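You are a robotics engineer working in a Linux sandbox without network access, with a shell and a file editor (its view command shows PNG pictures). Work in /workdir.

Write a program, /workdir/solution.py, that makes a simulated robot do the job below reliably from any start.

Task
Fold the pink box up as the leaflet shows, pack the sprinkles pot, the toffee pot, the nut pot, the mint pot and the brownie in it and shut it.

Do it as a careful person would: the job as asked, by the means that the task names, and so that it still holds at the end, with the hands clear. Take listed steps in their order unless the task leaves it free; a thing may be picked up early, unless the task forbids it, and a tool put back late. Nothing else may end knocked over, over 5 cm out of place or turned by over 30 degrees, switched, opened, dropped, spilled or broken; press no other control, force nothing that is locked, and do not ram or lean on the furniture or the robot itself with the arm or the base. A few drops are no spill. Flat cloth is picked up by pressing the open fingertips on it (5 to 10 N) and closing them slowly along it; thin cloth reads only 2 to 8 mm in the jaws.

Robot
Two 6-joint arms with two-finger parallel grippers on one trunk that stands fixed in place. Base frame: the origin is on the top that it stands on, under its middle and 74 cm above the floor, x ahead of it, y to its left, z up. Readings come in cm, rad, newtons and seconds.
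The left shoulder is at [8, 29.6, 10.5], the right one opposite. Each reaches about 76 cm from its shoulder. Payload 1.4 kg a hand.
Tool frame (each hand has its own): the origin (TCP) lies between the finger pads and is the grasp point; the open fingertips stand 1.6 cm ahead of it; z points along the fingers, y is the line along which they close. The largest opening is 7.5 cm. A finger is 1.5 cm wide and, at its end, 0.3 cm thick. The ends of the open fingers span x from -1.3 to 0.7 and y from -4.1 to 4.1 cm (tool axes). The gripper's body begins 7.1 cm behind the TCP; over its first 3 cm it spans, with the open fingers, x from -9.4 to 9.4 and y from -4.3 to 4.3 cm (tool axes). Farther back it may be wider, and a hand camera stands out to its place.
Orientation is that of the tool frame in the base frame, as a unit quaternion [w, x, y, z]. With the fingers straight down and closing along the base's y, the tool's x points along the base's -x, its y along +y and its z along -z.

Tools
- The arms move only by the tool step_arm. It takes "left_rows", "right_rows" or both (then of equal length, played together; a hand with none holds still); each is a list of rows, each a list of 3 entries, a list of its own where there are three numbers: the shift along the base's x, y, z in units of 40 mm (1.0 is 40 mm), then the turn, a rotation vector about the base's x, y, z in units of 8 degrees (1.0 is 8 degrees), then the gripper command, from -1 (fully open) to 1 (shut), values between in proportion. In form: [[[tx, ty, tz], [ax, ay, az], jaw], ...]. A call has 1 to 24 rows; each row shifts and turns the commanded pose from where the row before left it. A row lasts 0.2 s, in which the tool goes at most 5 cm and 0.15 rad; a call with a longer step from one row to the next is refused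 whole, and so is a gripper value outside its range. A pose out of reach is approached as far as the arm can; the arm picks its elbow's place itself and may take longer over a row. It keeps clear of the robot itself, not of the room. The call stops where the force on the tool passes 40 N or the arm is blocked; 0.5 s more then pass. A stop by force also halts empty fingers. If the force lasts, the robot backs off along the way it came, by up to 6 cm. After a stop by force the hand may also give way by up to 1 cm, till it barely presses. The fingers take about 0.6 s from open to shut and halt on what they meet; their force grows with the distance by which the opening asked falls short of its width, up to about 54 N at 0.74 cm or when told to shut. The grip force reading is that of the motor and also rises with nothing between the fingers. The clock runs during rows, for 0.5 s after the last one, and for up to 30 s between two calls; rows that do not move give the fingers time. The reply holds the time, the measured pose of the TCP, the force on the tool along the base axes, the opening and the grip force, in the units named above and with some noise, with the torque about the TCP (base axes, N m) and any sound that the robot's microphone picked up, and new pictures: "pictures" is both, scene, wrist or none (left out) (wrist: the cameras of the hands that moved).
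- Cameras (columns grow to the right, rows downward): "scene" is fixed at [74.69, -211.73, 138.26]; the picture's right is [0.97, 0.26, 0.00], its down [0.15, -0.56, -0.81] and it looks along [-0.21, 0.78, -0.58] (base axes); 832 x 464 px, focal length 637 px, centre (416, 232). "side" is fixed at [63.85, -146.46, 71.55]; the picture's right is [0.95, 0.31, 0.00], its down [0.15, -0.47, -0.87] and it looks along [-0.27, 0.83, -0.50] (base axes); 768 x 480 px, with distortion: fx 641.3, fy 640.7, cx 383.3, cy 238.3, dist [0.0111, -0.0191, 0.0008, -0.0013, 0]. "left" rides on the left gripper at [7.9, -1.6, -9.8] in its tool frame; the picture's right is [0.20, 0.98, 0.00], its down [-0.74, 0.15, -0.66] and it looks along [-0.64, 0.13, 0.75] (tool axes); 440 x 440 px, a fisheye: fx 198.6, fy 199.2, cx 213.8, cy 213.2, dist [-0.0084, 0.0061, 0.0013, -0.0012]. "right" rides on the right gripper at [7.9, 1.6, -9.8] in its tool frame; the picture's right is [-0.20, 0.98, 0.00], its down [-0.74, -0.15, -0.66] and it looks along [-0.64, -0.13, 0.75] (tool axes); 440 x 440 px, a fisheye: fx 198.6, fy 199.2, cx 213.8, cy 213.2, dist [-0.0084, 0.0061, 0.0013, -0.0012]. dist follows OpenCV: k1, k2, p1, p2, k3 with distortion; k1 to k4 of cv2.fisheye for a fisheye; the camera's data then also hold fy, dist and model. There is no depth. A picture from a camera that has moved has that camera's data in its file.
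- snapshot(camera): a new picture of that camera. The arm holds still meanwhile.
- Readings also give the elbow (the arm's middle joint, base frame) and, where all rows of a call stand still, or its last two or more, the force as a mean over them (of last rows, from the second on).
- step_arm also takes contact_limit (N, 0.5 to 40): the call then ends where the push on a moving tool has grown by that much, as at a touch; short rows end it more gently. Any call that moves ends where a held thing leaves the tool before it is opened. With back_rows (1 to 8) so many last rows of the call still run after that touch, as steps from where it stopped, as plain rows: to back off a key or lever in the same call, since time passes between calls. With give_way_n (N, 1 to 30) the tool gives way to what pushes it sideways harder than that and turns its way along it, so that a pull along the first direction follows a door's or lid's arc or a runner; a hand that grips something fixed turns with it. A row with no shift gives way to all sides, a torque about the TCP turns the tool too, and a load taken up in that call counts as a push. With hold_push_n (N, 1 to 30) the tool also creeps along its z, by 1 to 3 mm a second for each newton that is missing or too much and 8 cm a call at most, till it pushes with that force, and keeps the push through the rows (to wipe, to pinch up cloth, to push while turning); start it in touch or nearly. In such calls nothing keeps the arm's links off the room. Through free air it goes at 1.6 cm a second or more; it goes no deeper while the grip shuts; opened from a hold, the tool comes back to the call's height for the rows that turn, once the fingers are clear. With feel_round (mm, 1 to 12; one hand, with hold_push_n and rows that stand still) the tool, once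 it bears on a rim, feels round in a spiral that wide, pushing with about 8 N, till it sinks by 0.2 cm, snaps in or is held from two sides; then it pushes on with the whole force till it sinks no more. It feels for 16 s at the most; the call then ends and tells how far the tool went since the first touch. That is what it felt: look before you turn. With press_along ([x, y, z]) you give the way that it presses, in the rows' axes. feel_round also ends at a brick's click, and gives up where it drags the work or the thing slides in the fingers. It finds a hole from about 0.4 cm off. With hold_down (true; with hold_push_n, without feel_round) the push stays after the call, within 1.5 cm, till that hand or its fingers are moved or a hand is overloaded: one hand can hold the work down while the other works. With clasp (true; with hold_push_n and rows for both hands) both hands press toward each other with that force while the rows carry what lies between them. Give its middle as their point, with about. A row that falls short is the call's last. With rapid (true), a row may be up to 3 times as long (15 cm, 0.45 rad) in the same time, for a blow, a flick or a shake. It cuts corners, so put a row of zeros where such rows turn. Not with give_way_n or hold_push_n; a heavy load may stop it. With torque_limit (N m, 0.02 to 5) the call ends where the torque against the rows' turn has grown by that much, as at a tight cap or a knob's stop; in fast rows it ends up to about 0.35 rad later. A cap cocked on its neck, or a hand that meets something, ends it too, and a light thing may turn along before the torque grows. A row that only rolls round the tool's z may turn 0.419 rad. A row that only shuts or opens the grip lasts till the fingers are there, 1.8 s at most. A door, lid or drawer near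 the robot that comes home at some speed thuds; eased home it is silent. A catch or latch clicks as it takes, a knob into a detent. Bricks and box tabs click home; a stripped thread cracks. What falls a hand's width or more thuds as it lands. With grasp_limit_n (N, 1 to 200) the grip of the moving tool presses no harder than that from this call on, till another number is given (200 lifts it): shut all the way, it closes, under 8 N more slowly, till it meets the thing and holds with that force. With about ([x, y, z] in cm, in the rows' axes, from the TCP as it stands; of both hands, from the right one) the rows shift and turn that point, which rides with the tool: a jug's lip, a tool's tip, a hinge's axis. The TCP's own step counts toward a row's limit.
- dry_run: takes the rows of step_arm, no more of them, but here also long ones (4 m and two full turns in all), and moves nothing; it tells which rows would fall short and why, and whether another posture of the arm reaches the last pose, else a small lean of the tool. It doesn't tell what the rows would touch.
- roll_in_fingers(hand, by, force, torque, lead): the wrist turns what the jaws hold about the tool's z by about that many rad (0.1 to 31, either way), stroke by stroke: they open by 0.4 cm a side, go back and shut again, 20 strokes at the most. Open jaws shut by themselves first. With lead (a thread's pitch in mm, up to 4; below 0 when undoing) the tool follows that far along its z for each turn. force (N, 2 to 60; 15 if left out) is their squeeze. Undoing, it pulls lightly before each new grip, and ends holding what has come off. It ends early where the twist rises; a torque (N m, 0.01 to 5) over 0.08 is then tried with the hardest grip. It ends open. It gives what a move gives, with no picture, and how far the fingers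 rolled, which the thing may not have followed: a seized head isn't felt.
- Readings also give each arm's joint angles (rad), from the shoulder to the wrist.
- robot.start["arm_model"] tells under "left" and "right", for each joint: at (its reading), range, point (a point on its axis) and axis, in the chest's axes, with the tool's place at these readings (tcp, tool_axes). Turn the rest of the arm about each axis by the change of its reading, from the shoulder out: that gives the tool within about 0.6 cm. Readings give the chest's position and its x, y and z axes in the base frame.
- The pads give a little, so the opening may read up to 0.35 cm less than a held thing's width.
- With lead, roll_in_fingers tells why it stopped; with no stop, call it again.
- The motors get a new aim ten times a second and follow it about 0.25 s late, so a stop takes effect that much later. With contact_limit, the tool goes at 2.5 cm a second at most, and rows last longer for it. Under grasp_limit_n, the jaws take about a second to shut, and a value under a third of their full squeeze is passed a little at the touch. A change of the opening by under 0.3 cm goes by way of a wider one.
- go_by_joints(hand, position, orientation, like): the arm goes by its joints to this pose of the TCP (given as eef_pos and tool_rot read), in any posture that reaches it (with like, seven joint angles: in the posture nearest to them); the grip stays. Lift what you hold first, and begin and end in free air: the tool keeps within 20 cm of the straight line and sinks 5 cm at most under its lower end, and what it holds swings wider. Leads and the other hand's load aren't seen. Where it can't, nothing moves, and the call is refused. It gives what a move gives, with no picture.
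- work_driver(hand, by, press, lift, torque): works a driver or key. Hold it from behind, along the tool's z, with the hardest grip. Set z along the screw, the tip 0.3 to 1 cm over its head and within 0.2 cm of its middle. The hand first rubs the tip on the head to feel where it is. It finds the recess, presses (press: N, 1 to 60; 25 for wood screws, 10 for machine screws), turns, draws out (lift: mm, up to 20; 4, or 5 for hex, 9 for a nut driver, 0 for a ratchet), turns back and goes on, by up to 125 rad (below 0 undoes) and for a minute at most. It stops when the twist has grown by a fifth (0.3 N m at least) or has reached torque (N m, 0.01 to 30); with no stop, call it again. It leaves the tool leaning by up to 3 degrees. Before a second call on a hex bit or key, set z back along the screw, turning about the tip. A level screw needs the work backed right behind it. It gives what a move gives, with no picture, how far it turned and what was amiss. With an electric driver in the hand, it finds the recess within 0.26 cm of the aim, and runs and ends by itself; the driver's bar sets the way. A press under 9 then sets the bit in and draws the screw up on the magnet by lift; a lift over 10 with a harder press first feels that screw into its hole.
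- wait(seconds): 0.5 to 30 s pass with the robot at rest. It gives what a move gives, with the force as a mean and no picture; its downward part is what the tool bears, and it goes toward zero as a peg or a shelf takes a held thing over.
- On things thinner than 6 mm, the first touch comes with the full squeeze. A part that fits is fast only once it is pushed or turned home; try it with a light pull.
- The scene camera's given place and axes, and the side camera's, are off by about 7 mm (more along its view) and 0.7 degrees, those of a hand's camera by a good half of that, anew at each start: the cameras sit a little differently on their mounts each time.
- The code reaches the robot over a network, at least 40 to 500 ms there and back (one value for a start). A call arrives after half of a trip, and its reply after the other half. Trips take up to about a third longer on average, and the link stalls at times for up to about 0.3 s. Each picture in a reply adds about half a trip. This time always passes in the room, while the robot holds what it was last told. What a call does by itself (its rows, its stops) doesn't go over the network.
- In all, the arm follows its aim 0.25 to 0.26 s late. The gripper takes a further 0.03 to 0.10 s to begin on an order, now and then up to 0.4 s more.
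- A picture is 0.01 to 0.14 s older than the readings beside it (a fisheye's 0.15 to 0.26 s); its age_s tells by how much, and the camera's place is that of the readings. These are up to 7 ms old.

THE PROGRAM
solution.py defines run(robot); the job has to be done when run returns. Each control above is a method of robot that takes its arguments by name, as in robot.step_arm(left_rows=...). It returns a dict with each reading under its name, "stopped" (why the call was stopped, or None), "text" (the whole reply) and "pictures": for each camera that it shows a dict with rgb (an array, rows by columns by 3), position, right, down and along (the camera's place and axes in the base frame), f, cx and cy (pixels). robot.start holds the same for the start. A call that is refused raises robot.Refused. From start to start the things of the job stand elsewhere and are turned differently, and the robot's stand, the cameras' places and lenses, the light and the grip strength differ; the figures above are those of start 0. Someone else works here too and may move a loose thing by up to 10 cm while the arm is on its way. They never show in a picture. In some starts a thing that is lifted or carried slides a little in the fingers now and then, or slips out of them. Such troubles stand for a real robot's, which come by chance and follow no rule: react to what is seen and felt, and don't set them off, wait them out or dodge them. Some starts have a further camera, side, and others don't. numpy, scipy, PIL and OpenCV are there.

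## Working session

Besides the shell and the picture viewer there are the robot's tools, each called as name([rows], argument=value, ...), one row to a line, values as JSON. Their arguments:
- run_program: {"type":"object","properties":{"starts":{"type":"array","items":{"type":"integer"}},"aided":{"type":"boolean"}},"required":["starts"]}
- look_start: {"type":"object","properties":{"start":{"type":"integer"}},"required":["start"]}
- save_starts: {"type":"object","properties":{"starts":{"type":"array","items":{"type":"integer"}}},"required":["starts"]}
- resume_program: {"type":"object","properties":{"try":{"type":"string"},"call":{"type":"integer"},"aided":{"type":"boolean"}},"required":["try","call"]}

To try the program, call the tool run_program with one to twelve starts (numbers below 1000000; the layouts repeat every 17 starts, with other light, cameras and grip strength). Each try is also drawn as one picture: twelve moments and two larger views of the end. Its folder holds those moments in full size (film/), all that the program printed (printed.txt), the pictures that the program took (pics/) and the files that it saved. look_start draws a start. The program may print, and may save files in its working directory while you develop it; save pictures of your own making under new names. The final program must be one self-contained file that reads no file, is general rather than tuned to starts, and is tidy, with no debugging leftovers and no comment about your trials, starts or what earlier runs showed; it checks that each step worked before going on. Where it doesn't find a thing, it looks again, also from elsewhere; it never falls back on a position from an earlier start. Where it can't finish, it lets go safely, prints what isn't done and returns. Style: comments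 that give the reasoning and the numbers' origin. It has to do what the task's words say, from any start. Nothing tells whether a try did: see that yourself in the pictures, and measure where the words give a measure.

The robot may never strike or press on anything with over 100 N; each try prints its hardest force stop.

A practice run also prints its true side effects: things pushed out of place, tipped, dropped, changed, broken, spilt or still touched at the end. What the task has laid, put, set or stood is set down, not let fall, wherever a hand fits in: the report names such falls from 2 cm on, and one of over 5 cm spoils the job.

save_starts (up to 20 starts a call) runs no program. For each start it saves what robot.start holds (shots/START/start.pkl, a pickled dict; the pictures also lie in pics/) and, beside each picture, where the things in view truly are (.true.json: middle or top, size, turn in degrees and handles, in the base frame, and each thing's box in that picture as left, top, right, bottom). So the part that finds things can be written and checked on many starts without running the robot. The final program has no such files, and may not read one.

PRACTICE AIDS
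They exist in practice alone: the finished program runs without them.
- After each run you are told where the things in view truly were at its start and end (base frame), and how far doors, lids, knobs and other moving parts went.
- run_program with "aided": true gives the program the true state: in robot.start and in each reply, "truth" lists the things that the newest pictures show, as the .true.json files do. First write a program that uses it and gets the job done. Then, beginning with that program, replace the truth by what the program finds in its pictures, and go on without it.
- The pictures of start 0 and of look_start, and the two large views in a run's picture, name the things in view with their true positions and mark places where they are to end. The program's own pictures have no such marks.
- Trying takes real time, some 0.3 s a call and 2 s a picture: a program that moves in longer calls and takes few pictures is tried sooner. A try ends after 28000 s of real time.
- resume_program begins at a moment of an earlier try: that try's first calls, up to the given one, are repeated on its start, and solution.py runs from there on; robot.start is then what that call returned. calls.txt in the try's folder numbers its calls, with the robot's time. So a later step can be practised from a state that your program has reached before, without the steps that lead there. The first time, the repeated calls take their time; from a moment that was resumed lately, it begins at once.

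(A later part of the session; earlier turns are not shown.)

```bash
cd /workdir && wc -l src/*.py && cat src/20_hand.py
```

```text
   157 src/00_head.py
   329 src/10_vision.py
   331 src/20_hand.py
    68 src/24_plan.py
    49 src/25_find.py
    42 src/26_start.py
   125 src/27_things.py
    57 src/28_fallen.py
   376 src/30_fold.py
   210 src/35_pick.py
   135 src/40_lid.py
   153 src/50_job.py
  2032 total

# ---------------------------------------------------------------- one hand
TIP = 1.6
MIRROR = np.diag([1.0, -1.0, 1.0])
# State of the calibration: 6 joint offsets, 3 sags, camera mount (3 turns, 3 shifts), box x, y, yaw, its creases.
JOINTS, SAG, TURN, SHIFT, BOX, FOLDS = slice(0, 6), slice(6, 9), slice(9, 12), slice(12, 15), slice(15, 18), slice(18, None)
STATE = 18 + len(CREASES)


# The hand's outermost points in tool axes: open fingertips, body, camera.
HULL = np.array([(x, y, z) for y in (-4.3, 4.3) for x, z in ((0, 1.7), (-9.4, -7.1), (-4, -7.1), (2, -7.1))] + [(10, y, -9) for y in (-1, 4)])
BODY = HULL[HULL[:, 2] < 0]
# More points on the hand, about 4 cm apart: between the fingers, on the body and round the wrist.
SKIN = np.vstack([HULL, [(x, y, z) for y in (-4.3, 0, 4.3) for x, z in ((0, 1.7), (-4, -3), (1, -3), (-9.4, -7.1), (-6, -7.1), (2, -7.1), (-9.4, -10))],
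                  [(6, 1.6, -9)], [(x, y, z) for x in (-8.4, -4.4, -0.4) for y in (-4, 0, 4) for z in (-13, -16.6, -20)]])


def off_hand(P, p, R):
    """How far points are from the hand's body, wrist, camera and shut fingers."""
    q = (P - p) @ R; d = TIP - q[:, 2]
    blocks = (((-3.7, 0, -8.5), (5.7, 4.3, 1.7)), ((-4.4, 0, -15), (4, 4, 5)), ((8.5, 1.6, -10.5), (1.5, 1.5, 1.5)))
    fingers = np.max([0.84 * (-q[:, 0] - 0.7 - 0.65 * d), q[:, 0] - 1.4, np.abs(q[:, 1]) - 0.5 - 0.2 * d, -d, d - 8.7], 0)
    return np.min([fingers] + [(np.abs(q - middle) - half).max(1) for middle, half in blocks], 0)


def off_mast(P):
    """How far points are from the 6 cm round the mast that the robot keeps out of."""
    return np.hypot(P[:, 0], P[:, 1]) - 6


def lowest(p, R):
    return p[2] + (HULL @ R[2]).min()


def hover(p, R, over):
    """This pose raised till the hand is so high over the table; tilted outward where the wrist's stop calls for it."""
    tried = []
    for tilt in range(0, 64, 4):
        Q = rot(np.cross(outward(p), Z), tilt) @ R
        q = p + Z * max(0, over - lowest(p, Q)); tried.append((margin(q, Q) - 0.001 * tilt, q, Q))
        if slack(q, Q) > 0.05 and margin(q, Q) > 0: return q, Q
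    return max(tried, key=lambda t: t[0])[1:]


def mirrored(name):
    return name[:-1] + {'L': 'R', 'R': 'L'}.get(name[-1], name[-1])


class Hand:
    """Moves one arm in true coordinates, and learns from the box how these differ from the readings."""
    def __init__(s, robot, name):
        s.robot, s.name = robot, name
        s.M = MIRROR if name == 'left' else np.eye(3)
        s.x = np.zeros(STATE); s.x[SAG] = np.radians([0.14, 0.27, 0.55])
        s.P = np.diag(np.r_[np.radians([1.0, 2, 2, 2.5, 2.5, 3]), np.radians([0.06, 0.12, 0.3]), np.radians([0.5] * 3), [0.4] * 3, 2, 2, 0.1, [0.002] * len(CREASES)] ** 2)
        s.read(robot.start); s.sync(); s.gap = s.opening; s.clicks = 0; s.adrift = False
        # These are set as they are found.
        s.other = s.plan = s.leaflet = s.grey = None; s.things = []

    def read(s, reply):
        s.reply = reply; w, *v = reply[s.name + '_tool_rot']
        s.read_p = s.M @ np.array(reply[s.name + '_eef_pos'], float)
        s.read_R = s.M @ Rotation.from_quat([*v, w]).as_matrix() @ s.M
        s.force = s.M @ np.array(reply[s.name + '_wrist_force'], float)
        s.opening, s.squeeze = reply[s.name + '_opening'], reply[s.name + '_grip_force']; s.body = spheres(*s.pose())

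    def picture(s, pic):
        if s.name == 'right': return pic
        pic = dict(pic, rgb=np.ascontiguousarray(pic['rgb'][:, ::-1]), cx=pic['rgb'].shape[1] - 1 - pic['cx'])
        for key, sign in (('position', 1), ('right', -1), ('down', 1), ('along', 1)): pic[key] = sign * MIRROR @ pic[key]
        if pic.get('model') == 'radial': pic['dist'] = np.array(pic['dist']) * [1, 1, 1, -1, 1]
        return pic

    @staticmethod
    def levers(p, R):
        _, axes, at = joints(p, R)
        masses = ((1.2, (at[1] + at[2]) / 2, 1), (1.0, (at[2] + at[3]) / 2, 2), (0.6, at[4], 3), (0.9, p - 12 * R[:, 2], 3))
        out = np.cross(axes[1], Z)
        return axes, at, np.array([sum(0.0981 * m * ((c - at[j]) @ out) for m, c, last in masses if j <= last) for j in (1, 2, 3)])

    def bent(s, p, R, sign):
        """Reading -> truth (sign 1), truth -> reading (sign -1)."""
        axes, at, torque = s.levers(p, R); d = s.x[JOINTS].copy(); d[1:4] += s.x[SAG] * torque
        for j in range(5, -1, -1):
            H = exp(sign * d[j] * axes[j]); p, R = at[j] + H @ (p - at[j]), H @ R
        return p, R

    def pose(s): return s.bent(s.read_p, s.read_R, 1)

    def sync(s):
        s.cmd = s.read_p, s.read_R; s.bias = np.zeros(6); s.adrift = True

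    def anchor(s):
        """Rows go on from the robot's last aim, which is known only roughly after a stop. A move by joints names it outright."""
        x, y, z, w = Rotation.from_matrix(s.M @ s.cmd[1] @ s.M).as_quat().tolist()
        try:
            s.read(s.robot.go_by_joints(hand=s.name, position=(s.M @ s.cmd[0]).tolist(), orientation=[w, x, y, z], like=s.reply[s.name + '_joint angles']))
        except s.robot.Refused as e:
            DBG('REFUSED', e); return
        s.adrift = False; SHOW(s)

    def off_leaflet(s, P):
        """How far points are from the leaflet, which is 27 cm high and leans back by 27 degrees."""
        foot, axes, half = s.leaflet; along, back, up = np.moveaxis((P - foot) @ axes, -1, 0)
        return np.max([np.abs(along) - half, up - 27, 0.45 * up - 0.89 * back], 0)

    def off_other(s, p, R, more=0.0):
        """How far this arm, at this pose, is from the other arm (grown by so much more), and its links from the leaflet, which they may pass closer."""
        a, b = spheres(p, R), s.other.body; links = a[a[:, 3] > 3]
        arms = np.linalg.norm(a[:, None, :3] - b[:, :3] @ MIRROR, axis=2) - a[:, 3:] - b[:, 3]
        return min(arms.min() - more, (s.off_leaflet(links[:, :3]) - links[:, 3]).min() + 2)

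    def aim(s): return s.bent(*s.cmd, 1)

    def move(s, way, speed=3.0, turn=7.0, rest=0, picture=False, trimmed=False, may_stop=False, **options):
        """Through the poses (place, axes, gap; None: as before) at cm and degrees a row. Returns why it stopped."""
        last, steps = (*s.aim(), s.gap), [(*s.cmd, s.gap)]; asked = []
        if way and not trimmed: s.bias = np.zeros(6)
        for p, R, g in way:
            pose = last[0] if p is None else p + s.bias[:3], last[1] if R is None else exp(s.bias[3:]) @ R, last[2] if g is None else g
            # The robot refuses a row of over 5 cm or 8.6 degrees, and ends the call at one out of reach.
            for q, Q, gap in steps_to(last, pose, speed, turn):
                steps += steps_to(steps[-1], (*within_reach(*s.bent(q, Q, -1)), gap), 4.9, 8.5); asked.append((*s.bent(q, Q, -1), gap))
            last = pose
        steps = steps[1:] + steps[-1:] * rest
        CHECK(s, asked)
        while steps:
            part, steps, rows = steps[:24], steps[24:], []
            for p, R, g in part:
                turned = log(s.M @ R @ s.cmd[1].T @ s.M)
                # The jaws make a change of under 0.3 cm by way of a wider opening, which would let go.
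                if abs(g - s.gap) < 0.33 and 0 < g < 7.4: g = s.gap
                rows.append([(s.M @ (p - s.cmd[0]) / 4).tolist(), (np.degrees(turned) / 8).tolist(), float(np.clip(1 - g / 3.75, -1, 1))])
                s.cmd, s.gap = (p, R), g
            s.read(s.robot.step_arm(**{s.name + '_rows': rows}, pictures='wrist' if picture and not steps else 'none', **options))
            s.clicks += s.reply['text'].count('click')
            why = s.reply['stopped'] or ('out of reach' if 'out of reach' in s.reply['text'] else None)
            if why:
                s.sync(); break
        if way or why: SHOW(s)
        if why and not may_stop: raise Stopped(why)
        return why

    def go(s, p=None, R=None, gap=None, **options): return s.move([(p, R, gap)], **options)

    def grip(s, limit):
        """Shut the jaws, and wait till they bear on something: under a low limit they close slowly."""
        s.press([(None, None, 0)], rest=2, grasp_limit_n=limit)
        for _ in range(5):
            if s.squeeze > 0.5 * min(limit, 50): break
            s.move([], rest=2, may_stop=True)

    def note_lag(s):
        q, Q = s.pose(); a, A = s.aim(); s.bias = np.r_[a - q, log(A @ Q.T)]

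    def trim(s, p, R, **options):
        """In free air: take out what the joints' friction left of the way."""
        s.note_lag()
        return s.go(p, R, rest=1, trimmed=True, **options)

    def press(s, way, **options):
        """A move against card that is not gripped: the robot may take its sliding for a lost load, and stop."""
        bias = s.bias
        for pose in way:
            for last in (False, False, True):
                s.bias = bias; why = s.go(*pose, trimmed=True, may_stop=not last, **options)
                if not why: break
                if 'left the tool' not in why: raise Stopped(why)

    def track(s, way, most=26.0, **options):
        """Push something that gives: each step asks for as much more as the soft arm fell short at the last one."""
        for pose in way:
            s.note_lag(); s.press([pose], **{'speed': 2.0, 'turn': 8.0, **options}); TIPS(s, pose)
            if np.linalg.norm(s.force) > most: raise Stopped('the card does not give')

    def settle(s, p, R, gap=None, within=0.13, **options):
        why = s.go(p, R, gap, **options)
        for _ in range(3):
            if why or np.linalg.norm(s.pose()[0] - p) < within: break
            why = s.trim(p, R)
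        return why

    def descend(s, p, R, heights, gap=None):
        """Down to this pose in stages. The joints' friction then acts one way only, and each stage makes up for the last one's error.
        Returns whether the way was free; friction alone reads up to 8 N."""
        s.go(*hover(p + heights[0] * Z, R, -9), gap, speed=2)
        for z in heights[1:]:
            if s.force[2] > 9: return False
            s.note_lag(); s.go(*hover(p + z * Z, R, -9), speed=1.5, trimmed=True)
        return s.pose()[0][2] < p[2] + 0.9

    def travel(s, p, R, gap=None, over=9.0, clear=3.0, again=2, **options):
        """Up, across by the joints (which keeps them off their stops), and down to this pose."""
        card = s.card(); card = card[card[:, 2] > 1.5]
        def high(q, Q):
            """Also so far clear over any card within 4 cm of the hand."""
            q, Q = hover(q, Q, over); P = q + SKIN @ Q.T
            lack = (card[:, 2] + clear - P[:, 2:]) * (np.linalg.norm(P[:, None, :2] - card[:, :2], axis=2) < 4)
            return hover(q, Q, lowest(q, Q) + lack.max(initial=0))
        a, b = high(*s.pose()), high(p, R)
        if s.adrift and not s.go(*a, may_stop=True): s.anchor()
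        qa, qb = joints(*a)[0], joints(*b)[0]
        n = max(1, math.ceil(np.abs((qb - qa) * [1.4, 1, 1, 1, 1, 1]).max() / 0.13))
        across = [high(*forward(qa + (qb - qa) * t)) for t in np.arange(1, n + 1) / n]
        across = [(q + outward(q) * max(0, 10.5 - foot_room(q, Q)), Q) for q, Q in across]
        for q, Q in across[:-1]:
            while s.off_leaflet(q + HULL @ Q.T).min() < 4 and foot_room(q, Q) > 12: q -= outward(q)
            while off_mast(q + SKIN @ Q.T).min() < 1 and foot_room(q, Q) > 11: q += 0.5 * unit(q * [1, 1, 0])
        why = s.move([(*a, None)] + [(*q, gap) for q in across] + [(p, R, gap)], **{'speed': 4.0, 'turn': 8.0, 'may_stop': True, **options})
        # Where one row fell short, the rest of the way is planned anew from there.
        if why == 'out of reach' and again: s.travel(p, R, gap, over, clear, again - 1, **options)
        elif why: raise Stopped(why)

    def withdraw(s, back, up=0.0, gap=None, **options):
        """Back along the fingers, and up."""
        p, R = s.pose(); p1 = p - back * R[:, 2]
        return s.move([(*hover(q, R, -9), gap) for q in (p1, p1 + up / 2 * Z, p1 + up * Z)[back == 0:3 if up else 1]], **options)

    def draw_in(s, toward=None, over=9):
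        """Fold the arm to 25 cm from its shoulder, where it can swing past the leaflet; then swing it to this bearing."""
        turns = [joints(*s.pose())[0][0]] + ([] if toward is None else [math.radians(toward)])
        poses = [forward([b, -0.37, 1.94, 1.07, math.pi / 2, 0]) for b in turns]
        def room(p, R): return s.off_leaflet(p + HULL @ R.T).min()
        while min(room(*hover(*pose, over)) for pose in poses) < 3: over += 2
        for pose in poses: s.travel(*hover(*pose, over), 7.5, over=over, grasp_limit_n=200)

    # ---- the box frame
    def box(s): return np.array([*s.x[BOX][:2], 0.0]), rot(Z, math.degrees(s.x[BOX][2]))

    def at(s, *q):
        c, B = s.box(); return c + B @ np.array(q, float).ravel()

    def dir(s, *v): return s.box()[1] @ np.array(v, float).ravel()

    def on(s, panel, p, R, box=None, **angles):
        """Where a pose given on the flat blank gets to with this panel, for the box's present or given place."""
        Rs, ts = placements({**s.angles, **angles}); k = NAMES.index(panel); c, B = box or s.box()
        return c + B @ (Rs[k] @ np.array(p, float) + ts[k]), B @ Rs[k] @ R

    def card(s, names=NAMES, **angles):
        c, B = s.box(); return c + card_points({**s.angles, **angles}, names) @ B.T

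    def off_card(s):
        """A function that tells how far points are from the card that stands up, and from the room under it."""
        card = np.vstack([s.card() - z * Z for z in range(12)]); tree = cKDTree(card[card[:, 2] > 1].tolist() + [[0, 0, -99]])
        return lambda P: tree.query(P, distance_upper_bound=3)[0] - CARD / 2

    def put(s, box):
        s.x[BOX] = *box[0][:2], math.radians(bearing(box[1][:, 0]))

    @property
    def angles(s): return dict(zip(CREASES, np.degrees(s.x[FOLDS])))

    def expect(s, spread=8.0, **angles):
        """These creases have been bent to about these angles."""
        for name, a in angles.items():
            i = 18 + CREASES.index(name); s.x[i] = math.radians(a)
            s.P[i, :] = s.P[:, i] = 0; s.P[i, i] = math.radians(spread) ** 2

    def hear(s, other):
        """Take over what the other hand knows of the box; in the mirrored world left and right change places."""
        s.x[BOX] = other.x[BOX] * [1, -1, -1] + [0, 0, math.pi]
        s.P[BOX, :] = s.P[:, BOX] = 0; s.loosen(1.5, 2.5)
        s.leaflet = MIRROR @ other.leaflet[0], MIRROR @ other.leaflet[1], other.leaflet[2]
        s.expect(1.5, **{mirrored(n): a for n, a in other.angles.items()})

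    def loosen(s, cm, degrees):
        s.P[BOX, BOX] += np.diag([cm, cm, math.radians(degrees)]) ** 2

    # ---- seeing
    def view(s, fresh=True):
        if fresh: s.move([], rest=1, picture=True)
        pic = s.picture(s.reply['pictures'][s.name]); told = Camera(pic)
        v = View(pic); v.opening = s.opening; v.read_pose = s.read_p, s.read_R
        v.mount = s.read_R.T @ (told.p - s.read_p), s.read_R.T @ told.R
        s.place(v)
        v.block(hand_outline(v))
        return v

    def place(s, v):
        v.tool_p, v.tool_R = s.bent(*v.read_pose, 1)
        v.p, v.R = v.tool_p + v.tool_R @ (v.mount[0] + s.x[SHIFT]), v.tool_R @ exp(s.x[TURN]) @ v.mount[1]

    def learn_mount(s, views):
        """The fingertips' place in the picture tells how the camera sits on its mount."""
        for side in (-1, 1):
            for _ in range(2):
                found = []
                for v in views:
                    tip = APEX * [1, side, 1] + [0, side * v.opening / 2, 0]
                    def pixel(x): return v.lens((tip - v.mount[0] - x[SHIFT]) @ exp(x[TURN]) @ v.mount[1])
                    a = find_apex(v, pixel(s.x))
                    if a is not None: found.append(a - pixel(s.x))
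            if not found: continue
            H = np.stack([(pixel(s.x + 1e-4 * e) - pixel(s.x)) / 1e-4 for e in np.eye(STATE)], 1)
            K = s.P @ H.T @ np.linalg.inv(H @ s.P @ H.T + 0.7 ** 2 * np.eye(2))
            s.x = s.x + K @ np.median(found, 0); s.P = s.P - K @ H @ s.P

    def fit(s, v):
        """Lay the box on this picture, and learn from it. The box stands on the table and the hand is free."""
        s.place(v); c, B = s.box(); axes, at, torque = s.levers(v.tool_p, v.tool_R)
        H = np.zeros((6, STATE)); H[:, JOINTS] = np.vstack([axes.T, np.cross(axes, v.p - at).T])
        H[:, SAG] = H[:, 1:4] * torque; H[:3, TURN] = H[3:, SHIFT] = v.tool_R
        H[3:5, 15:17] = -np.eye(2); H[:, 17] = -np.r_[Z, np.cross(Z, v.p - c)]
        H = np.vstack([B.T @ H[:3], B.T @ H[3:], np.eye(STATE)[FOLDS]])
        # What the model leaves out acts mostly as play in the wrist.
        play = H[:, 3:6] * math.radians(0.2)
        C = H @ s.P @ H.T + play @ play.T + np.diag([math.radians(0.1) ** 2] * 3 + [0.06 ** 2] * 3 + [math.radians(0.2) ** 2] * len(CREASES))
        f = fit_card(v, B.T @ v.R, B.T @ (v.p - c), s.angles, C)
        if f is None: return None
        K = s.P @ H.T @ np.linalg.inv(C)
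        s.x = s.x + K @ f['x']; s.P = s.P - K @ (C - f['cov']) @ K.T; s.P = (s.P + s.P.T) / 2
        return f

    def study(s, views, moved=(1.0, 2.0), **unsure):
        """Fit the views after something has moved. unsure: crease -> angles that it may have, the likeliest first."""
        s.loosen(*moved); x, P = s.x.copy(), s.P.copy()
        def attempt(guess):
            s.x, s.P = x.copy(), P.copy(); s.expect(**guess)
            fits = [s.fit(v) for v in views]
            return sum(f['score'] for f in fits if f), guess, s.x, s.P, fits
        top = attempt({name: guesses[0] for name, guesses in unsure.items()})
        for name, guesses in unsure.items():
            for a in guesses[1:]:
                other = attempt({**top[1], name: a})
                # A guess that merely hides the panel gets no marks against it, and must not win by that.
                i = 18 + CREASES.index(name)
                if other[0] > top[0] + 4 and s.P[i, i] < math.radians(4) ** 2: top = other
        _, _, s.x, s.P, fits = top
        FIT(s, views, fits, unsure)
        return fits
```

```bash
cd /workdir && cat src/24_plan.py src/50_job.py
```

```text
# ---------------------------------------------------------------- where the work is done
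def table(s, n):
    """A point so far along the table's edge, and away from it, for a robot that is turned by 45 degrees to that edge."""
    return np.array([s + n, n - s, 0]) / math.sqrt(2)


def place(p, yaw):
    return np.array([p[0], p[1], 0.0]), rot(Z, yaw)


def swung(box, degrees):
    """This place of the box, turned about the shoulder: there it is reached just as well."""
    foot, H = SHOULDER * [1, 1, 0], rot(Z, degrees)
    return foot + H @ (box[0] - foot), H @ box[1]


class SlantwisePlan:
    """For a robot that stands slantwise at the table's edge, with the leaflet across the table.

    The wrist's stops leave each fold only a few cm of choice, so the box has a place for each step.
    Those at which both hands work are as near to the second one as the first allows."""
    # The leaflet's foot, its axes and half its width; until it is seen, all the room that it may take.
    leaflet = table(35, 15), rot(Z, -45), 30
    # Radius, bearing, height and tilt of the views that cover the table.
    views = (25, -40, 13, 10), (42, -40, 14, 28), (44, -20, 14, 30), (36, -2, 14, 26), (27, 30, 14, 20), (31, 70, 14, 24)
    # The bearings at which the first and the second hand wait.
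    waiting = -50, 15
    # Places 42 cm from the shoulder and in front of the box, where the hand can lean any way.
    staging = table(69, -11), table(67, -2)
    spots = [table(s, n) for s in np.arange(2, 86, 1.2) for n in np.arange(6, 26, 1.2)]

    def __init__(s, h=None):
        # By so many cm the leaflet stands too near for the forearm to reach over the box.
        crowding = float(np.clip(25.3 - h.off_leaflet(table(48, -8)), 0, 5)) if h else 0
        s.walls, s.ears = swung(place(table(48, -8), 66), -2.6 * crowding), place(table(54, -1), 45)
        s.tilt, s.front = place(table(52, -2 - crowding), 37), place(table(33, 0), 43)
        s.way_out, s.far = place(table(68, -8), 45), place(table(78, -11 - 0.9 * crowding), 48)
        s.way_back, s.close = place(table(74, -3), 42), place(table(47.3, -3.5), 33)

    @staticmethod
    def aside(p):
        """How far this place is within one of the two patches, left and right of the leaflet, that the box never sweeps."""
        s, n = p @ table(1, 0), p @ table(0, 1)
        return max(min(17 - s, n - 17.5), min(s - 65.5, n - 11), min(s - 77.5, n - 5.5))


class SquarePlan(SlantwisePlan):
    """For a robot that faces the table's edge, 40 cm ahead, with the leaflet at its back. The far places are swung to its side."""
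    leaflet = np.array([-5.0, -24, 0]), rot(Z, 90), 23
    views = (36, -92, 14, 26), (38, -62, 14, 28), (23, -78, 13, 8), (26, -25, 14, 15), (27, 30, 14, 20), (31, 70, 14, 24)
    waiting = -68, -10
    staging = np.array([19.0, -71, 0]), np.array([28.0, -67, 0])
    spots = [np.array([x, y, 0]) for x in np.arange(-4.5, 34, 1.2) for y in np.arange(-77, 26, 1.2)]

    def __init__(s, h=None):
        super().__init__()
        # Here the lid has to stay 3 cm short of the leaflet.
        s.walls, s.front = place((25, -47), 37), place((24.8, -23.5), 41)
        # The front wall has to lie on the table while the tray is tilted.
        s.tilt = swung(s.tilt, -27)
        s.ears, s.way_out, s.far, s.way_back = swung(s.ears, -18), swung(s.way_out, -20), swung(s.far, -17.5), swung(s.way_back, -24)

    @staticmethod
    def aside(p):
        """The patches lie beside the box's far place, and between the two arms."""
        return max(min(-30 - p @ heading(30), -54 - p[1]), min(p[0] - 18, p[1] - 12))

# ---------------------------------------------------------------- the job
def get_clear(h):
    """Let go, and lift both hands off whatever they touch."""
    for hand in (h.other, h):
        hand.read(hand.reply)
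        if lowest(*hand.pose()) < 9:
            hand.go(*hand.pose(), min(7.5, hand.opening + 1.3), rest=1, grasp_limit_n=200, may_stop=True)
            # Along the fingers, unless the other arm is in the way.
            if hand.withdraw(3, 7, may_stop=True): hand.withdraw(0, 7, may_stop=True)
    if radius(h.other.pose()[0]) > 32: h.other.draw_in()


def attempt(h, step, *more, **options):
    """Whether a step ran to its end. If not, the hands are clear again."""
    try:
        step(h, *more, **options)
        return True
    except Stopped as why:
        print(f'{step.__name__} was stopped: {why}'); TRACE(); PEEK(h); get_clear(h)
        return False


def work(h, name, steps, good, least, y, z=11.0, moved=(1.0, 2.0), **unsure):
    """Do one step (function and arguments) after the other and look, till this crease rests at a good angle. Less than the least will not do."""
    for step in steps:
        if h.angles[name] > good: return
        attempt(h, *step); look(h, y, z, moved, **unsure)
    if h.angles[name] < least: raise GiveUp(f'the crease {name} rests at only {h.angles[name]:.0f} degrees')


def bring(h, goal, via=None, y=-2, **options):
    """Slide the box to this place."""
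    for _ in range(4):
        if stands(h, goal): return
        attempt(h, carry, between(h.box(), via, 3) + between(via, goal) if via else between(h.box(), goal), **options); via = None
        look(h, y, 11.5, (1.5, 3), **{wall: (h.angles[wall],) for wall in ('sideL', 'sideR') if h.angles['inner'] < 45})
    if not stands(h, goal, 4): raise GiveUp('the box cannot be moved')


def side_walls(h):
    look(h, -4, 9); to = h.plan.walls
    # The ear that lies about 36 cm from the shoulder is the easier to reach; it is the handle that takes the blank to its place.
    def trouble(ear): return abs(radius(ear) - 36) + 2 * max(0, 13 - h.off_leaflet(ear))
    first = min((-1, 1), key=lambda side: trouble(h.at(side * 11, -12, 0)))
    for side in (first, -first):
        wall, ear = 'side' + 'LR'[side > 0], 'earF' + 'LR'[side > 0]
        # The table's height is known only to a few mm, so the pinch is varied till it takes.
        for press, lean in ((5, -3), (9, -4), (5, -3.5), (0, -3)) * 3:
            if h.angles[wall] > 15: break
            if h.angles[ear] > 15:
                attempt(h, lift_side, side, h.box() if stands(h, to) else to)
                look(h, -4, 9, **{wall: (26, 10, 0), ear: (h.angles[ear],)})
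            else:
                attempt(h, pinch_ear, side, press, lean); unsure = {ear: (20, 5, 35)}
                if not locate(h, [glance(h, side * 6, -9, 9, over=6)], (1, 2), **unsure): look(h, -4, 9, **unsure)
        if h.angles[wall] < 15: raise GiveUp('a side wall cannot be lifted')
    for side, n in ((-1, 'L'), (1, 'R')):
        work(h, 'side' + n, [(fold_side, side)] * 3, 64, 58, -2, **{'side' + n: (80, 50, 25), 'earF' + n: (-2, 15), 'earB' + n: (-2,)})


def ears(h):
    names = {'ear' + 'FB'[end > 0] + 'LR'[side > 0]: (side, end) for end in (1, -1) for side in (-1, 1)}
    def fold_ears(h):
        hold_down(h.other, h, 2, 28)
        for ear, (side, end) in names.items():
            for _ in range(2):
                if h.angles[ear] > 78: break
                fold_ear(h, side, end, 178); wall = 'side' + ear[-1]
                look(h, end * 2 - 4, **{ear: (95, 60, 30, 0), wall: (h.angles[wall],)})
        let_go(h.other)
    for _ in range(3):
        bring(h, h.plan.ears)
        if not attempt(h, fold_ears): look(h, -4, moved=(1.5, 3), **{ear: (h.angles[ear], 95, 50) for ear in names})
        if min(h.angles[ear] for ear in names) > 72: return
    raise GiveUp('an ear does not stay folded in')


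def tilt_front(h):
    to = h.plan.tilt
    carry(h, between(h.box(), to, 3), [tipped(to, -9.15, a) for a in (10, 20, 30, 46)], [tipped(to, -9.15, a) for a in (30, 15, 0)], spots=(-5.5,), depth=3.5)


def roll(h):
    g = h.other; call_helper(g, h, 6, 8); hold = SideHold(g)
    h.study([glance(h, -2, -13, 13, 60, over=11)], (0.5, 1), sideR=(70,))
    square_side(h, -1)
    roll_front(h, hold)
    h.expect(1.5, front=90, top=85, inner=95, sideL=89, sideR=89, earFL=90, earFR=90)
    if not seat_tabs(h): raise Stopped('the tabs do not click home')
    g.withdraw(4, 5, 4); g.draw_in(h.plan.waiting[1], 24)
    h.expect(0.3, front=89.5, top=89, inner=91, sideL=89.5, sideR=89.5, earFL=90, earFR=90)


def front_wall(h):
    work(h, 'front', [(tilt_front,)] * 3, 9, 6, -4, 11, (1.5, 4), sideL=(72,), sideR=(72,), front=(15, 0))
    bring(h, h.plan.front, y=-6); SAVE('roll', h, h.other)
    if not attempt(h, roll): raise GiveUp('the front wall cannot be rolled over')


def tilt_lid(h):
    via, far = h.plan.way_out, h.plan.far; way = between(h.box(), far) if stands(h, far, 6) else between(h.box(), via) + between(via, far)
    carry(h, way, *tilt_back(far, 67), spots=(-3, -1, -5), depth=3.3)


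def lid_edges(h):
    look(h, -2, moved=(1.5, 3))
    if h.angles['back'] < 12: bring(h, h.plan.ears)
    work(h, 'back', [(tilt_lid,)] * 3, 12, 9, 20, 15, (1.5, 3), back=(18, 30, 0), lid=(0,)); SAVE('far', h, h.other)
    # The flap is finished first, since the hand that flattens it would meet an upright wing.
    for names in (['flap'], ['wingL', 'wingR']):
        for name in names:
            if not stands(h, h.plan.far, 4): bring(h, h.plan.far, y=18)
            work(h, name, [(fold_edge, name)] * 3, 45, 40, 24, 14, **{name: (64, 30, 0)}, back=(15,), lid=(0,))
        for name in names:
            spots = ((0, 0), (3, 0), (-3, 0)) if name == 'flap' else ((0, 23), (0, 26))
            # Only a flap that rests short of square holds the lid by its friction, so it is pressed down by degrees.
            peaks, good = ((157, 161, 165), 83.5) if name == 'flap' else ((171,) * 3, 90)
            work(h, name, [(flatten, name, spots, peak) for peak in peaks], good, 78, 24, 14, **{name: (88, 70)}, back=(15,))


def shut_lid(h):
    g = h.other; call_helper(g, h, 3, 12); start = g.angles['back'] + g.angles['lid']
    for _ in range(3):
        attempt(h, shut, start)
        if is_shut(h): return
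    raise GiveUp('the lid does not stay shut')


def packing(h):
    bring(h, h.plan.close, h.plan.way_back, 2, spots=(0.6,)); SAVE('there', h, h.other)
    pack(h)


# In the leaflet's order.
STEPS = ((park, 'making room for the box'), (side_walls, 'folding the side walls'), (ears, 'folding the ears in'), (front_wall, 'rolling the front wall over'),
         (lid_edges, 'folding the back wall, the flap and the wings'), (packing, 'packing the pots and the brownie'), (shut_lid, 'shutting the lid'))


def run(robot):
    right, left = Hand(robot, 'right'), Hand(robot, 'left'); right.other, left.other = left, right
    h, todo = right, list(STEPS)
    try:
        h = find_blank(right, left)
        while todo:
            # Each step goes on from the state that the box is in, so one that was stopped can be begun again.
            if not any(attempt(h, todo[0][0]) for _ in range(3)): raise GiveUp('the arm is stopped again and again')
            SAVE(todo[0][0].__name__, h, h.other)
            todo.pop(0)
        print('Done: the box is folded, packed and shut.')
    except (GiveUp, Stopped, robot.Refused) as why:
        print(f'Giving up, since {why}. Not done: {", ".join(words for _, words in todo)}.'); TRACE()
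        if h.leaflet: get_clear(h)
```

```bash
cd /workdir && cat src/35_pick.py
```

```text
# ---------------------------------------------------------------- moving the things
KIT = {'pot': 4, 'brownie': 1}
SQUEEZE = {'pot': 12, 'brownie': 8}


def survey(h, views=()):
    """All five things, and the views that show them. If one is missing, the hand looks from other places too."""
    views = list(views)
    # A thing that stands scores 0.9, a pot on its side 0.7, and the table's grain 0.45.
    for aside_by, higher, least in ((0, 0, 0.72), (-11, 3, 0.65), (9, 6, 0.55)):
        views += [overhead(h, r, b + aside_by, z + higher, tilt) for r, b, z, tilt in h.plan.views]
        if h.leaflet[2] > 25: find_leaflet(h, views)
        things = spot(h, views, (35, -30), 56, KIT, least); DBG('   survey', things)
        if len(things) == 5: return things, views
    raise GiveUp('not all five things are to be seen')


def jaws(camera, pitch):
    """Fingers down and the camera toward this bearing; then the tips swung away from it."""
    return rot(np.cross(Z, heading(camera)), pitch) @ frame(-Z, heading(camera))


def holding(h, thing, R):
    """The TCP's place when the pads, 1.1 cm from their tips, lie just under the thing's top."""
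    return thing.p + Z * (floor_at(h, thing.p) + HEIGHT[thing.kind] - 0.65) - 0.5 * R[:, 2]


def off_thing(P, thing):
    """How far points are from a thing, beside it or over it."""
    d = (P - thing.p) @ rot(Z, thing.turn)
    beside = np.hypot(d[:, 0], d[:, 1]) if thing.kind == 'pot' else np.abs(d[:, :2]).max(1)
    return np.maximum(beside - SIZE[thing.kind] / 2, d[:, 2] - HEIGHT[thing.kind] - CARD)


# The hand from below, every 1.5 cm or so: the fingers' roots, the body with its rail, the camera and its stalk.
UNDERSIDE = np.array([(x, y, -7.1) for x in np.linspace(-9.4, 2, 8) for y in np.linspace(-4.3, 4.3, 7)]
                     + [(x, y, -9) for x in np.linspace(3, 10, 6) for y in (-1, 0.5, 2, 4)]
                     + [(x, y, z) for z in (-4.5, -6) for x in (0.65 * z - 1.7, 0.3 * z, 1.3) for y in (-5, -3, 3, 5)])


def in_the_way(h, thing, things):
    """Functions that tell how far points are from the other things, the box and the mast."""
    return [lambda P, o=o: off_thing(P, o) for o in things if o is not thing] + [h.off_card(), off_mast]


def jaw_room(h, p, R, gap, obstacles):
    """How much room the hand has at this pose and on its way down to it: 0 is none and 1 enough."""
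    P = p + np.vstack([FINGERS + np.sign(FINGERS * Y) * gap / 2, UNDERSIDE]) @ R.T
    free = min([h.off_leaflet(P).min() / 2, (p + BODY @ R.T)[:, 2].min()] + [off(P).min() for off in obstacles]
               + [min(h.off_other(q, Q, 2) / 3, h.off_leaflet(q + SKIN @ Q.T).min() / 1.2) for q, Q in ((p, R), hover(p, R, 8))])
    # With the elbow nearly straight, the wrist's friction swings the tips by a centimetre.
    stretched = max(0, FOREARM_BEND + 0.65 - joints(p + 2 * Z, R)[0][2])
    # The last centimetre of room is worth less than the first.
    free = np.interp(free, (-9, 0, 0.7, 1.6), (-9, 0, 0.75, 1))
    return min(free, margin(p, R) / 0.1, margin(p + 3 * Z, R) / 0.1) - stretched


def best_jaws(h, thing, pitch, gap, obstacles, liked=0):
    """The way to stand the jaws round a thing that leaves the most room, and that room."""
    home = bearing(SHOULDER - thing.p)
    rolls = range(-100, 101, 10) if thing.kind == 'pot' else wrap(thing.turn - home, 90) + np.array([-90, 0, 90])
    def room(roll):
        R = jaws(home + roll, pitch)
        return jaw_room(h, holding(h, thing, R), R, gap, obstacles) - (0.003 if liked else 0.0007) * abs(roll - liked) - 0.003 * abs(pitch - 15), R
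    return max(map(room, rolls), key=lambda r: r[0])


def refind(h, thing, things):
    """Look at a thing from close by; someone may have moved it. Returns whether it is in the picture."""
    view = h.view(); found = spot(h, [view], thing.p, 13, KIT); DBG('   refind', thing, found); seen, strays = [], []
    for new in found:
        known = min(things, key=new.apart)
        if new.apart(known) > 3.2:
            if new.score > 0.85: strays.append(new)
        elif known not in seen:
            # What stands where a known thing stood is that thing, even if a glint makes it look like the other kind.
            if new.kind != known.kind: new = (spot(h, [view], new.p, 1.5, {known.kind: 1}, 0.5) + [known])[0]
            known.p, known.turn = new.p, new.turn; seen.append(known)
    if thing in seen: return True
    for new in sorted(strays, key=lambda new: (new.kind != thing.kind, new.apart(thing)))[:1]:
        for new in spot(h, [view], new.p, 1.5, {thing.kind: 1}):
            thing.p, thing.turn = new.p, new.turn
            return True
    return False


def floor_at(h, p):
    c, B = h.box(); return CARD if np.abs(B.T @ (p - c)).max() < 9 else 0.0


def move_thing(h, thing, things, goals, failures, over=5.5):
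    """Pick a thing up and set it down; after a failure, with the jaws turned otherwise.
    goals() lists the places for it, each with its turn (None: any) and what it counts less than the first."""
    obstacles = in_the_way(h, thing, things)
    def plan(pitches):
        ways, places = [], goals()
        for pitch in pitches:
            a, R = best_jaws(h, thing, pitch, wide, obstacles, (0, 0, 60, -60)[failures % 4])
            for goal, turn, less in places:
                b, Q = best_jaws(h, Thing('pot' if turn is None else thing.kind, goal, turn or 0.0), pitch, loose, obstacles)
                ways.append((min(a, b) + a + b - less, R, Q, goal, pitch, a, b, less))
        w = max(ways, key=lambda w: w[0]); DBG('   room', np.round(w[4:], 2))
        return w[1:5]
    loose = SIZE[thing.kind] + 0.8
    for _ in range(4):
        wide, was = SIZE[thing.kind] + (1.7 if floor_at(h, thing.p) else 2.2), thing.p
        R, _, _, pitch = plan(range(0, 55, 5)); h.travel(*hover(holding(h, thing, R), R, 7.5), 7.5, over=over, grasp_limit_n=200)
        if not refind(h, thing, things): raise Stopped(f'a {thing.kind} is not where it was')
        if np.linalg.norm(thing.p - was) < 1.5: break
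    R, Q, goal, _ = plan((pitch - 5, pitch, pitch + 5)); p = holding(h, thing, R)
    # Stretched out, the arm stops up to 0.6 cm short of what its camera has shown.
    p = p + outward(p) * np.interp(radius(p), (40, 55), (0, 0.6))
    h.go(*hover(p, R, 6.5 if floor_at(h, thing.p) else 4.4), wide)
    if not h.descend(p, R, (2.8, 1.8, 0.9, 0), wide): raise Stopped(f'the jaws do not get down round a {thing.kind}')
    h.grip(SQUEEZE[thing.kind])
    if abs(h.opening - SIZE[thing.kind]) > 0.9: raise Stopped(f'the jaws have missed a {thing.kind}')
    high = (h.pose()[0] - p)[2]
    # Where something has got under it, it goes back to where it stood.
    for to, Q in ((goal, Q), (thing.p, R)):
        thing.p, thing.turn, R = to, thing.turn + bearing(Q[:, 0]) - bearing(R[:, 0]), Q; p = holding(h, thing, Q) + high * Z
        h.travel(*hover(p, Q, over), over=over, clear=5, speed=2.5)
        # The last correction comes while it is still over the others.
        if h.descend(p, Q, [z for z in (7.3, 4.9, 3.2, 1.9, 0.9, 0) if z < over - 1]): break
    held = abs(h.opening - SIZE[thing.kind]) < 0.9
    h.go(None, None, loose, rest=1, grasp_limit_n=200, trimmed=True)
    h.move([(*hover(p, Q, over - 2), None), (*hover(p, Q, 8), 7.5)], speed=2, trimmed=True)
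    if thing.p is not goal or not held or not refind(h, thing, things): raise Stopped(f'a {thing.kind} has not got to its place')


def turn_pot(h, pot, things, views):
    """Take a fallen pot across its diameter with the hand leaning one way, and set it down with the hand leaning the other way.
    That makes a quarter turn at most, so a pot that is upside down only gets onto its side."""
    obstacles, others = in_the_way(h, pot, things), [t for t in things if t is not pot]
    def pose(at, axis, R, spare=0.0):
        """The pads lie 0.5 cm off the middle, toward the end that leaves the fingertips more room over the table."""
        return at + Z * (floor_at(h, at) + middle_height(axis) + spare) + math.copysign(0.5, pot.axis[2]) * axis - 0.6 * R[:, 2], R
    def room(p, R): return min(jaw_room(h, p, R, 6.6, obstacles), 3 * lowest(p, R), 0.75)
    def pick():
        fingers = [rot(heading(a), lean) @ -Z for lean in (2, 15, 30, 43) for a in range(0, 360, 20)]
        ways = [pose(pot.p, pot.axis, frame(z, k * pot.axis)) for z in fingers for k in (1, -1)]
        # The fingers should come from the lid's side, or else at least 30 degrees off the axis.
        return max(ways, key=lambda w: room(*w) - np.interp(w[1][:, 2] @ pot.axis, (-0.6, 0, 0.8, 0.9), (0, 0.5, 0.6, 1.2)))
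    for over in (9, 6.5):
        h.travel(*hover(*pick(), over), 7.5, over=over, grasp_limit_n=200); views = views + [h.view()]
        seen = lay_pot(h, views, pot.p, others); pot.p, pot.axis = seen.p, seen.axis; DBG('   lay', seen)
        if pot.axis[2] > 0.9: return
    p, R = pick(); held = R.T @ pot.axis; between_them = math.degrees(math.acos(-held[2]))
    # Let go at a tilt of under 50 degrees, it rocks onto its foot.
    lean = min(44, between_them if between_them < 86 else between_them - 80)
    leans = [rot(Z, a) @ frame(-Z, X) @ rot(Y, math.copysign(lean, held[0])) for a in range(0, 360, 15)]
    places = [q for q in (pot.p, *h.plan.staging) if np.linalg.norm(h.card() * [1, 1, 0] - q, axis=1).min() > 5 and min(np.linalg.norm(t.p - q) for t in others) > 7]
    # If it stays on its side, it is best laid with the lid toward the shoulder.
    ways = [pose(q, Q @ held, Q, 0.15) for q in places or [pot.p] for Q in leans]
    q, Q = max(ways, key=lambda w: room(*w) - 0.2 * outward(w[0]) @ w[1] @ held); DBG('   turn', between_them, lean, room(p, R), room(q, Q), Q @ held)
    h.travel(*hover(p, R, 5.5), 6.8, over=5.5)
    if not h.descend(p, R, (4.5, 3.3, 1.8, 0.9, 0), 6.8): raise Stopped('the jaws do not get down round a fallen pot')
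    h.grip(SQUEEZE['pot'])
    if abs(h.opening - 4.3) > 0.9: raise Stopped('the jaws have missed a fallen pot')
    h.travel(*hover(q, Q, 6.5), over=6.5, clear=5.5, speed=2.5); h.descend(q, Q, (3.2, 1.9, 0.9, 0))
    h.go(None, None, 6.6, rest=3, grasp_limit_n=200, trimmed=True); h.go(*hover(q, Q, 7), speed=2, trimmed=True)


def stand_up(h, search, sure=()):
    """After a mishap: the things as this search finds them, once every pot stands upright again. At the sure places one is known to."""
    for _ in range(7):
        things, views = search(h)
        for pot in (t for t in things if t.kind == 'pot' and all(np.linalg.norm(t.p - p) > 2.3 for p in sure)):
            seen = lay_pot(h, views, pot.p, [t for t in things if t is not pot]); DBG('   lies', seen)
            # A fallen pot scores 2.4 at least, and clutter up to 1.8.
            if seen.axis[2] < 0.9 and seen.score > 2: break
        else: return things
        pot.p, pot.axis = seen.p, seen.axis; attempt(h, turn_pot, pot, things, views)
        if pot.axis[2] > 0.9: sure = [*sure, pot.p]
    raise GiveUp('a pot has fallen over and cannot be stood up')


def hand_over(h, thing, things, goals, failures):
    """The same as move_thing, but by the other hand."""
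    g = h.other; call_helper(g, h, 0, 26)
    theirs = [Thing(t.kind, MIRROR @ t.p, -t.turn) for t in things]; fetched = theirs[things.index(thing)]
    move_thing(g, fetched, theirs, lambda: [(MIRROR @ p, None, less) for p, _, less in goals()], failures)
    thing.p, thing.turn = MIRROR @ fetched.p, -fetched.turn
    g.draw_in(h.plan.waiting[1])


def park(h):
    """Clear the table where the box is going to be worked."""
    things, views = survey(h); h.plan = type(h.plan)(h)
    spots = [p for p in h.plan.spots if radius(p) < 62 and h.plan.aside(p) > 0.8 and h.off_leaflet(p) > 5.5]
    spots = [p for p in spots if min(h.off_other(*hover(p, upright(p, 15), z)) for z in (1, 8)) > 3 and bare(h, views, p, things)]; DBG('   spots', len(spots))
    def nearest_spot():
        # The open jaws need 1.8 cm between two things, and more at the brownie's corners.
        def crowded(p): return max([0] + [(6.4 if o.kind == thing.kind else 7.4) - np.linalg.norm(p - o.p) for o in things if o is not thing])
        # The other hand cannot get past the first one's foot.
        free = [p for p in spots if mover is move_thing or radius(MIRROR @ p) < 45]
        if not free or min(map(crowded, free)) > 1: raise GiveUp('there is no room to set the things aside')
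        # The fingers that fold the right front ear pass low over the corner of a patch.
        ear = h.plan.ears[0] + h.plan.ears[1] @ [13, -13, 0]
        def cost(p): return radius(p) + 0.4 * np.linalg.norm(p - thing.p) + 40 * crowded(p) + 20 * (np.linalg.norm(p - ear) < 6)
        return [(min(free, key=cost), None, 0)]
    failures, done = 0, []
    while failures < 6:
        todo = sorted((t for t in things if h.plan.aside(t.p) < 0 and t not in done), key=lambda t: radius(t.p)); h.things = things
        if not todo: return
        thing = todo[0]; done.append(thing)
        # The mast stands at a bearing of 101 degrees, 31 cm from the shoulder, and the arm cannot reach behind it.
        mover = hand_over if bearing(thing.p - SHOULDER) > 85 and thing.p[1] > 0 else move_thing
        if not attempt(h, mover, thing, things, nearest_spot, failures): things, failures = stand_up(h, survey), failures + 1
    raise GiveUp('the things cannot be set aside')
```

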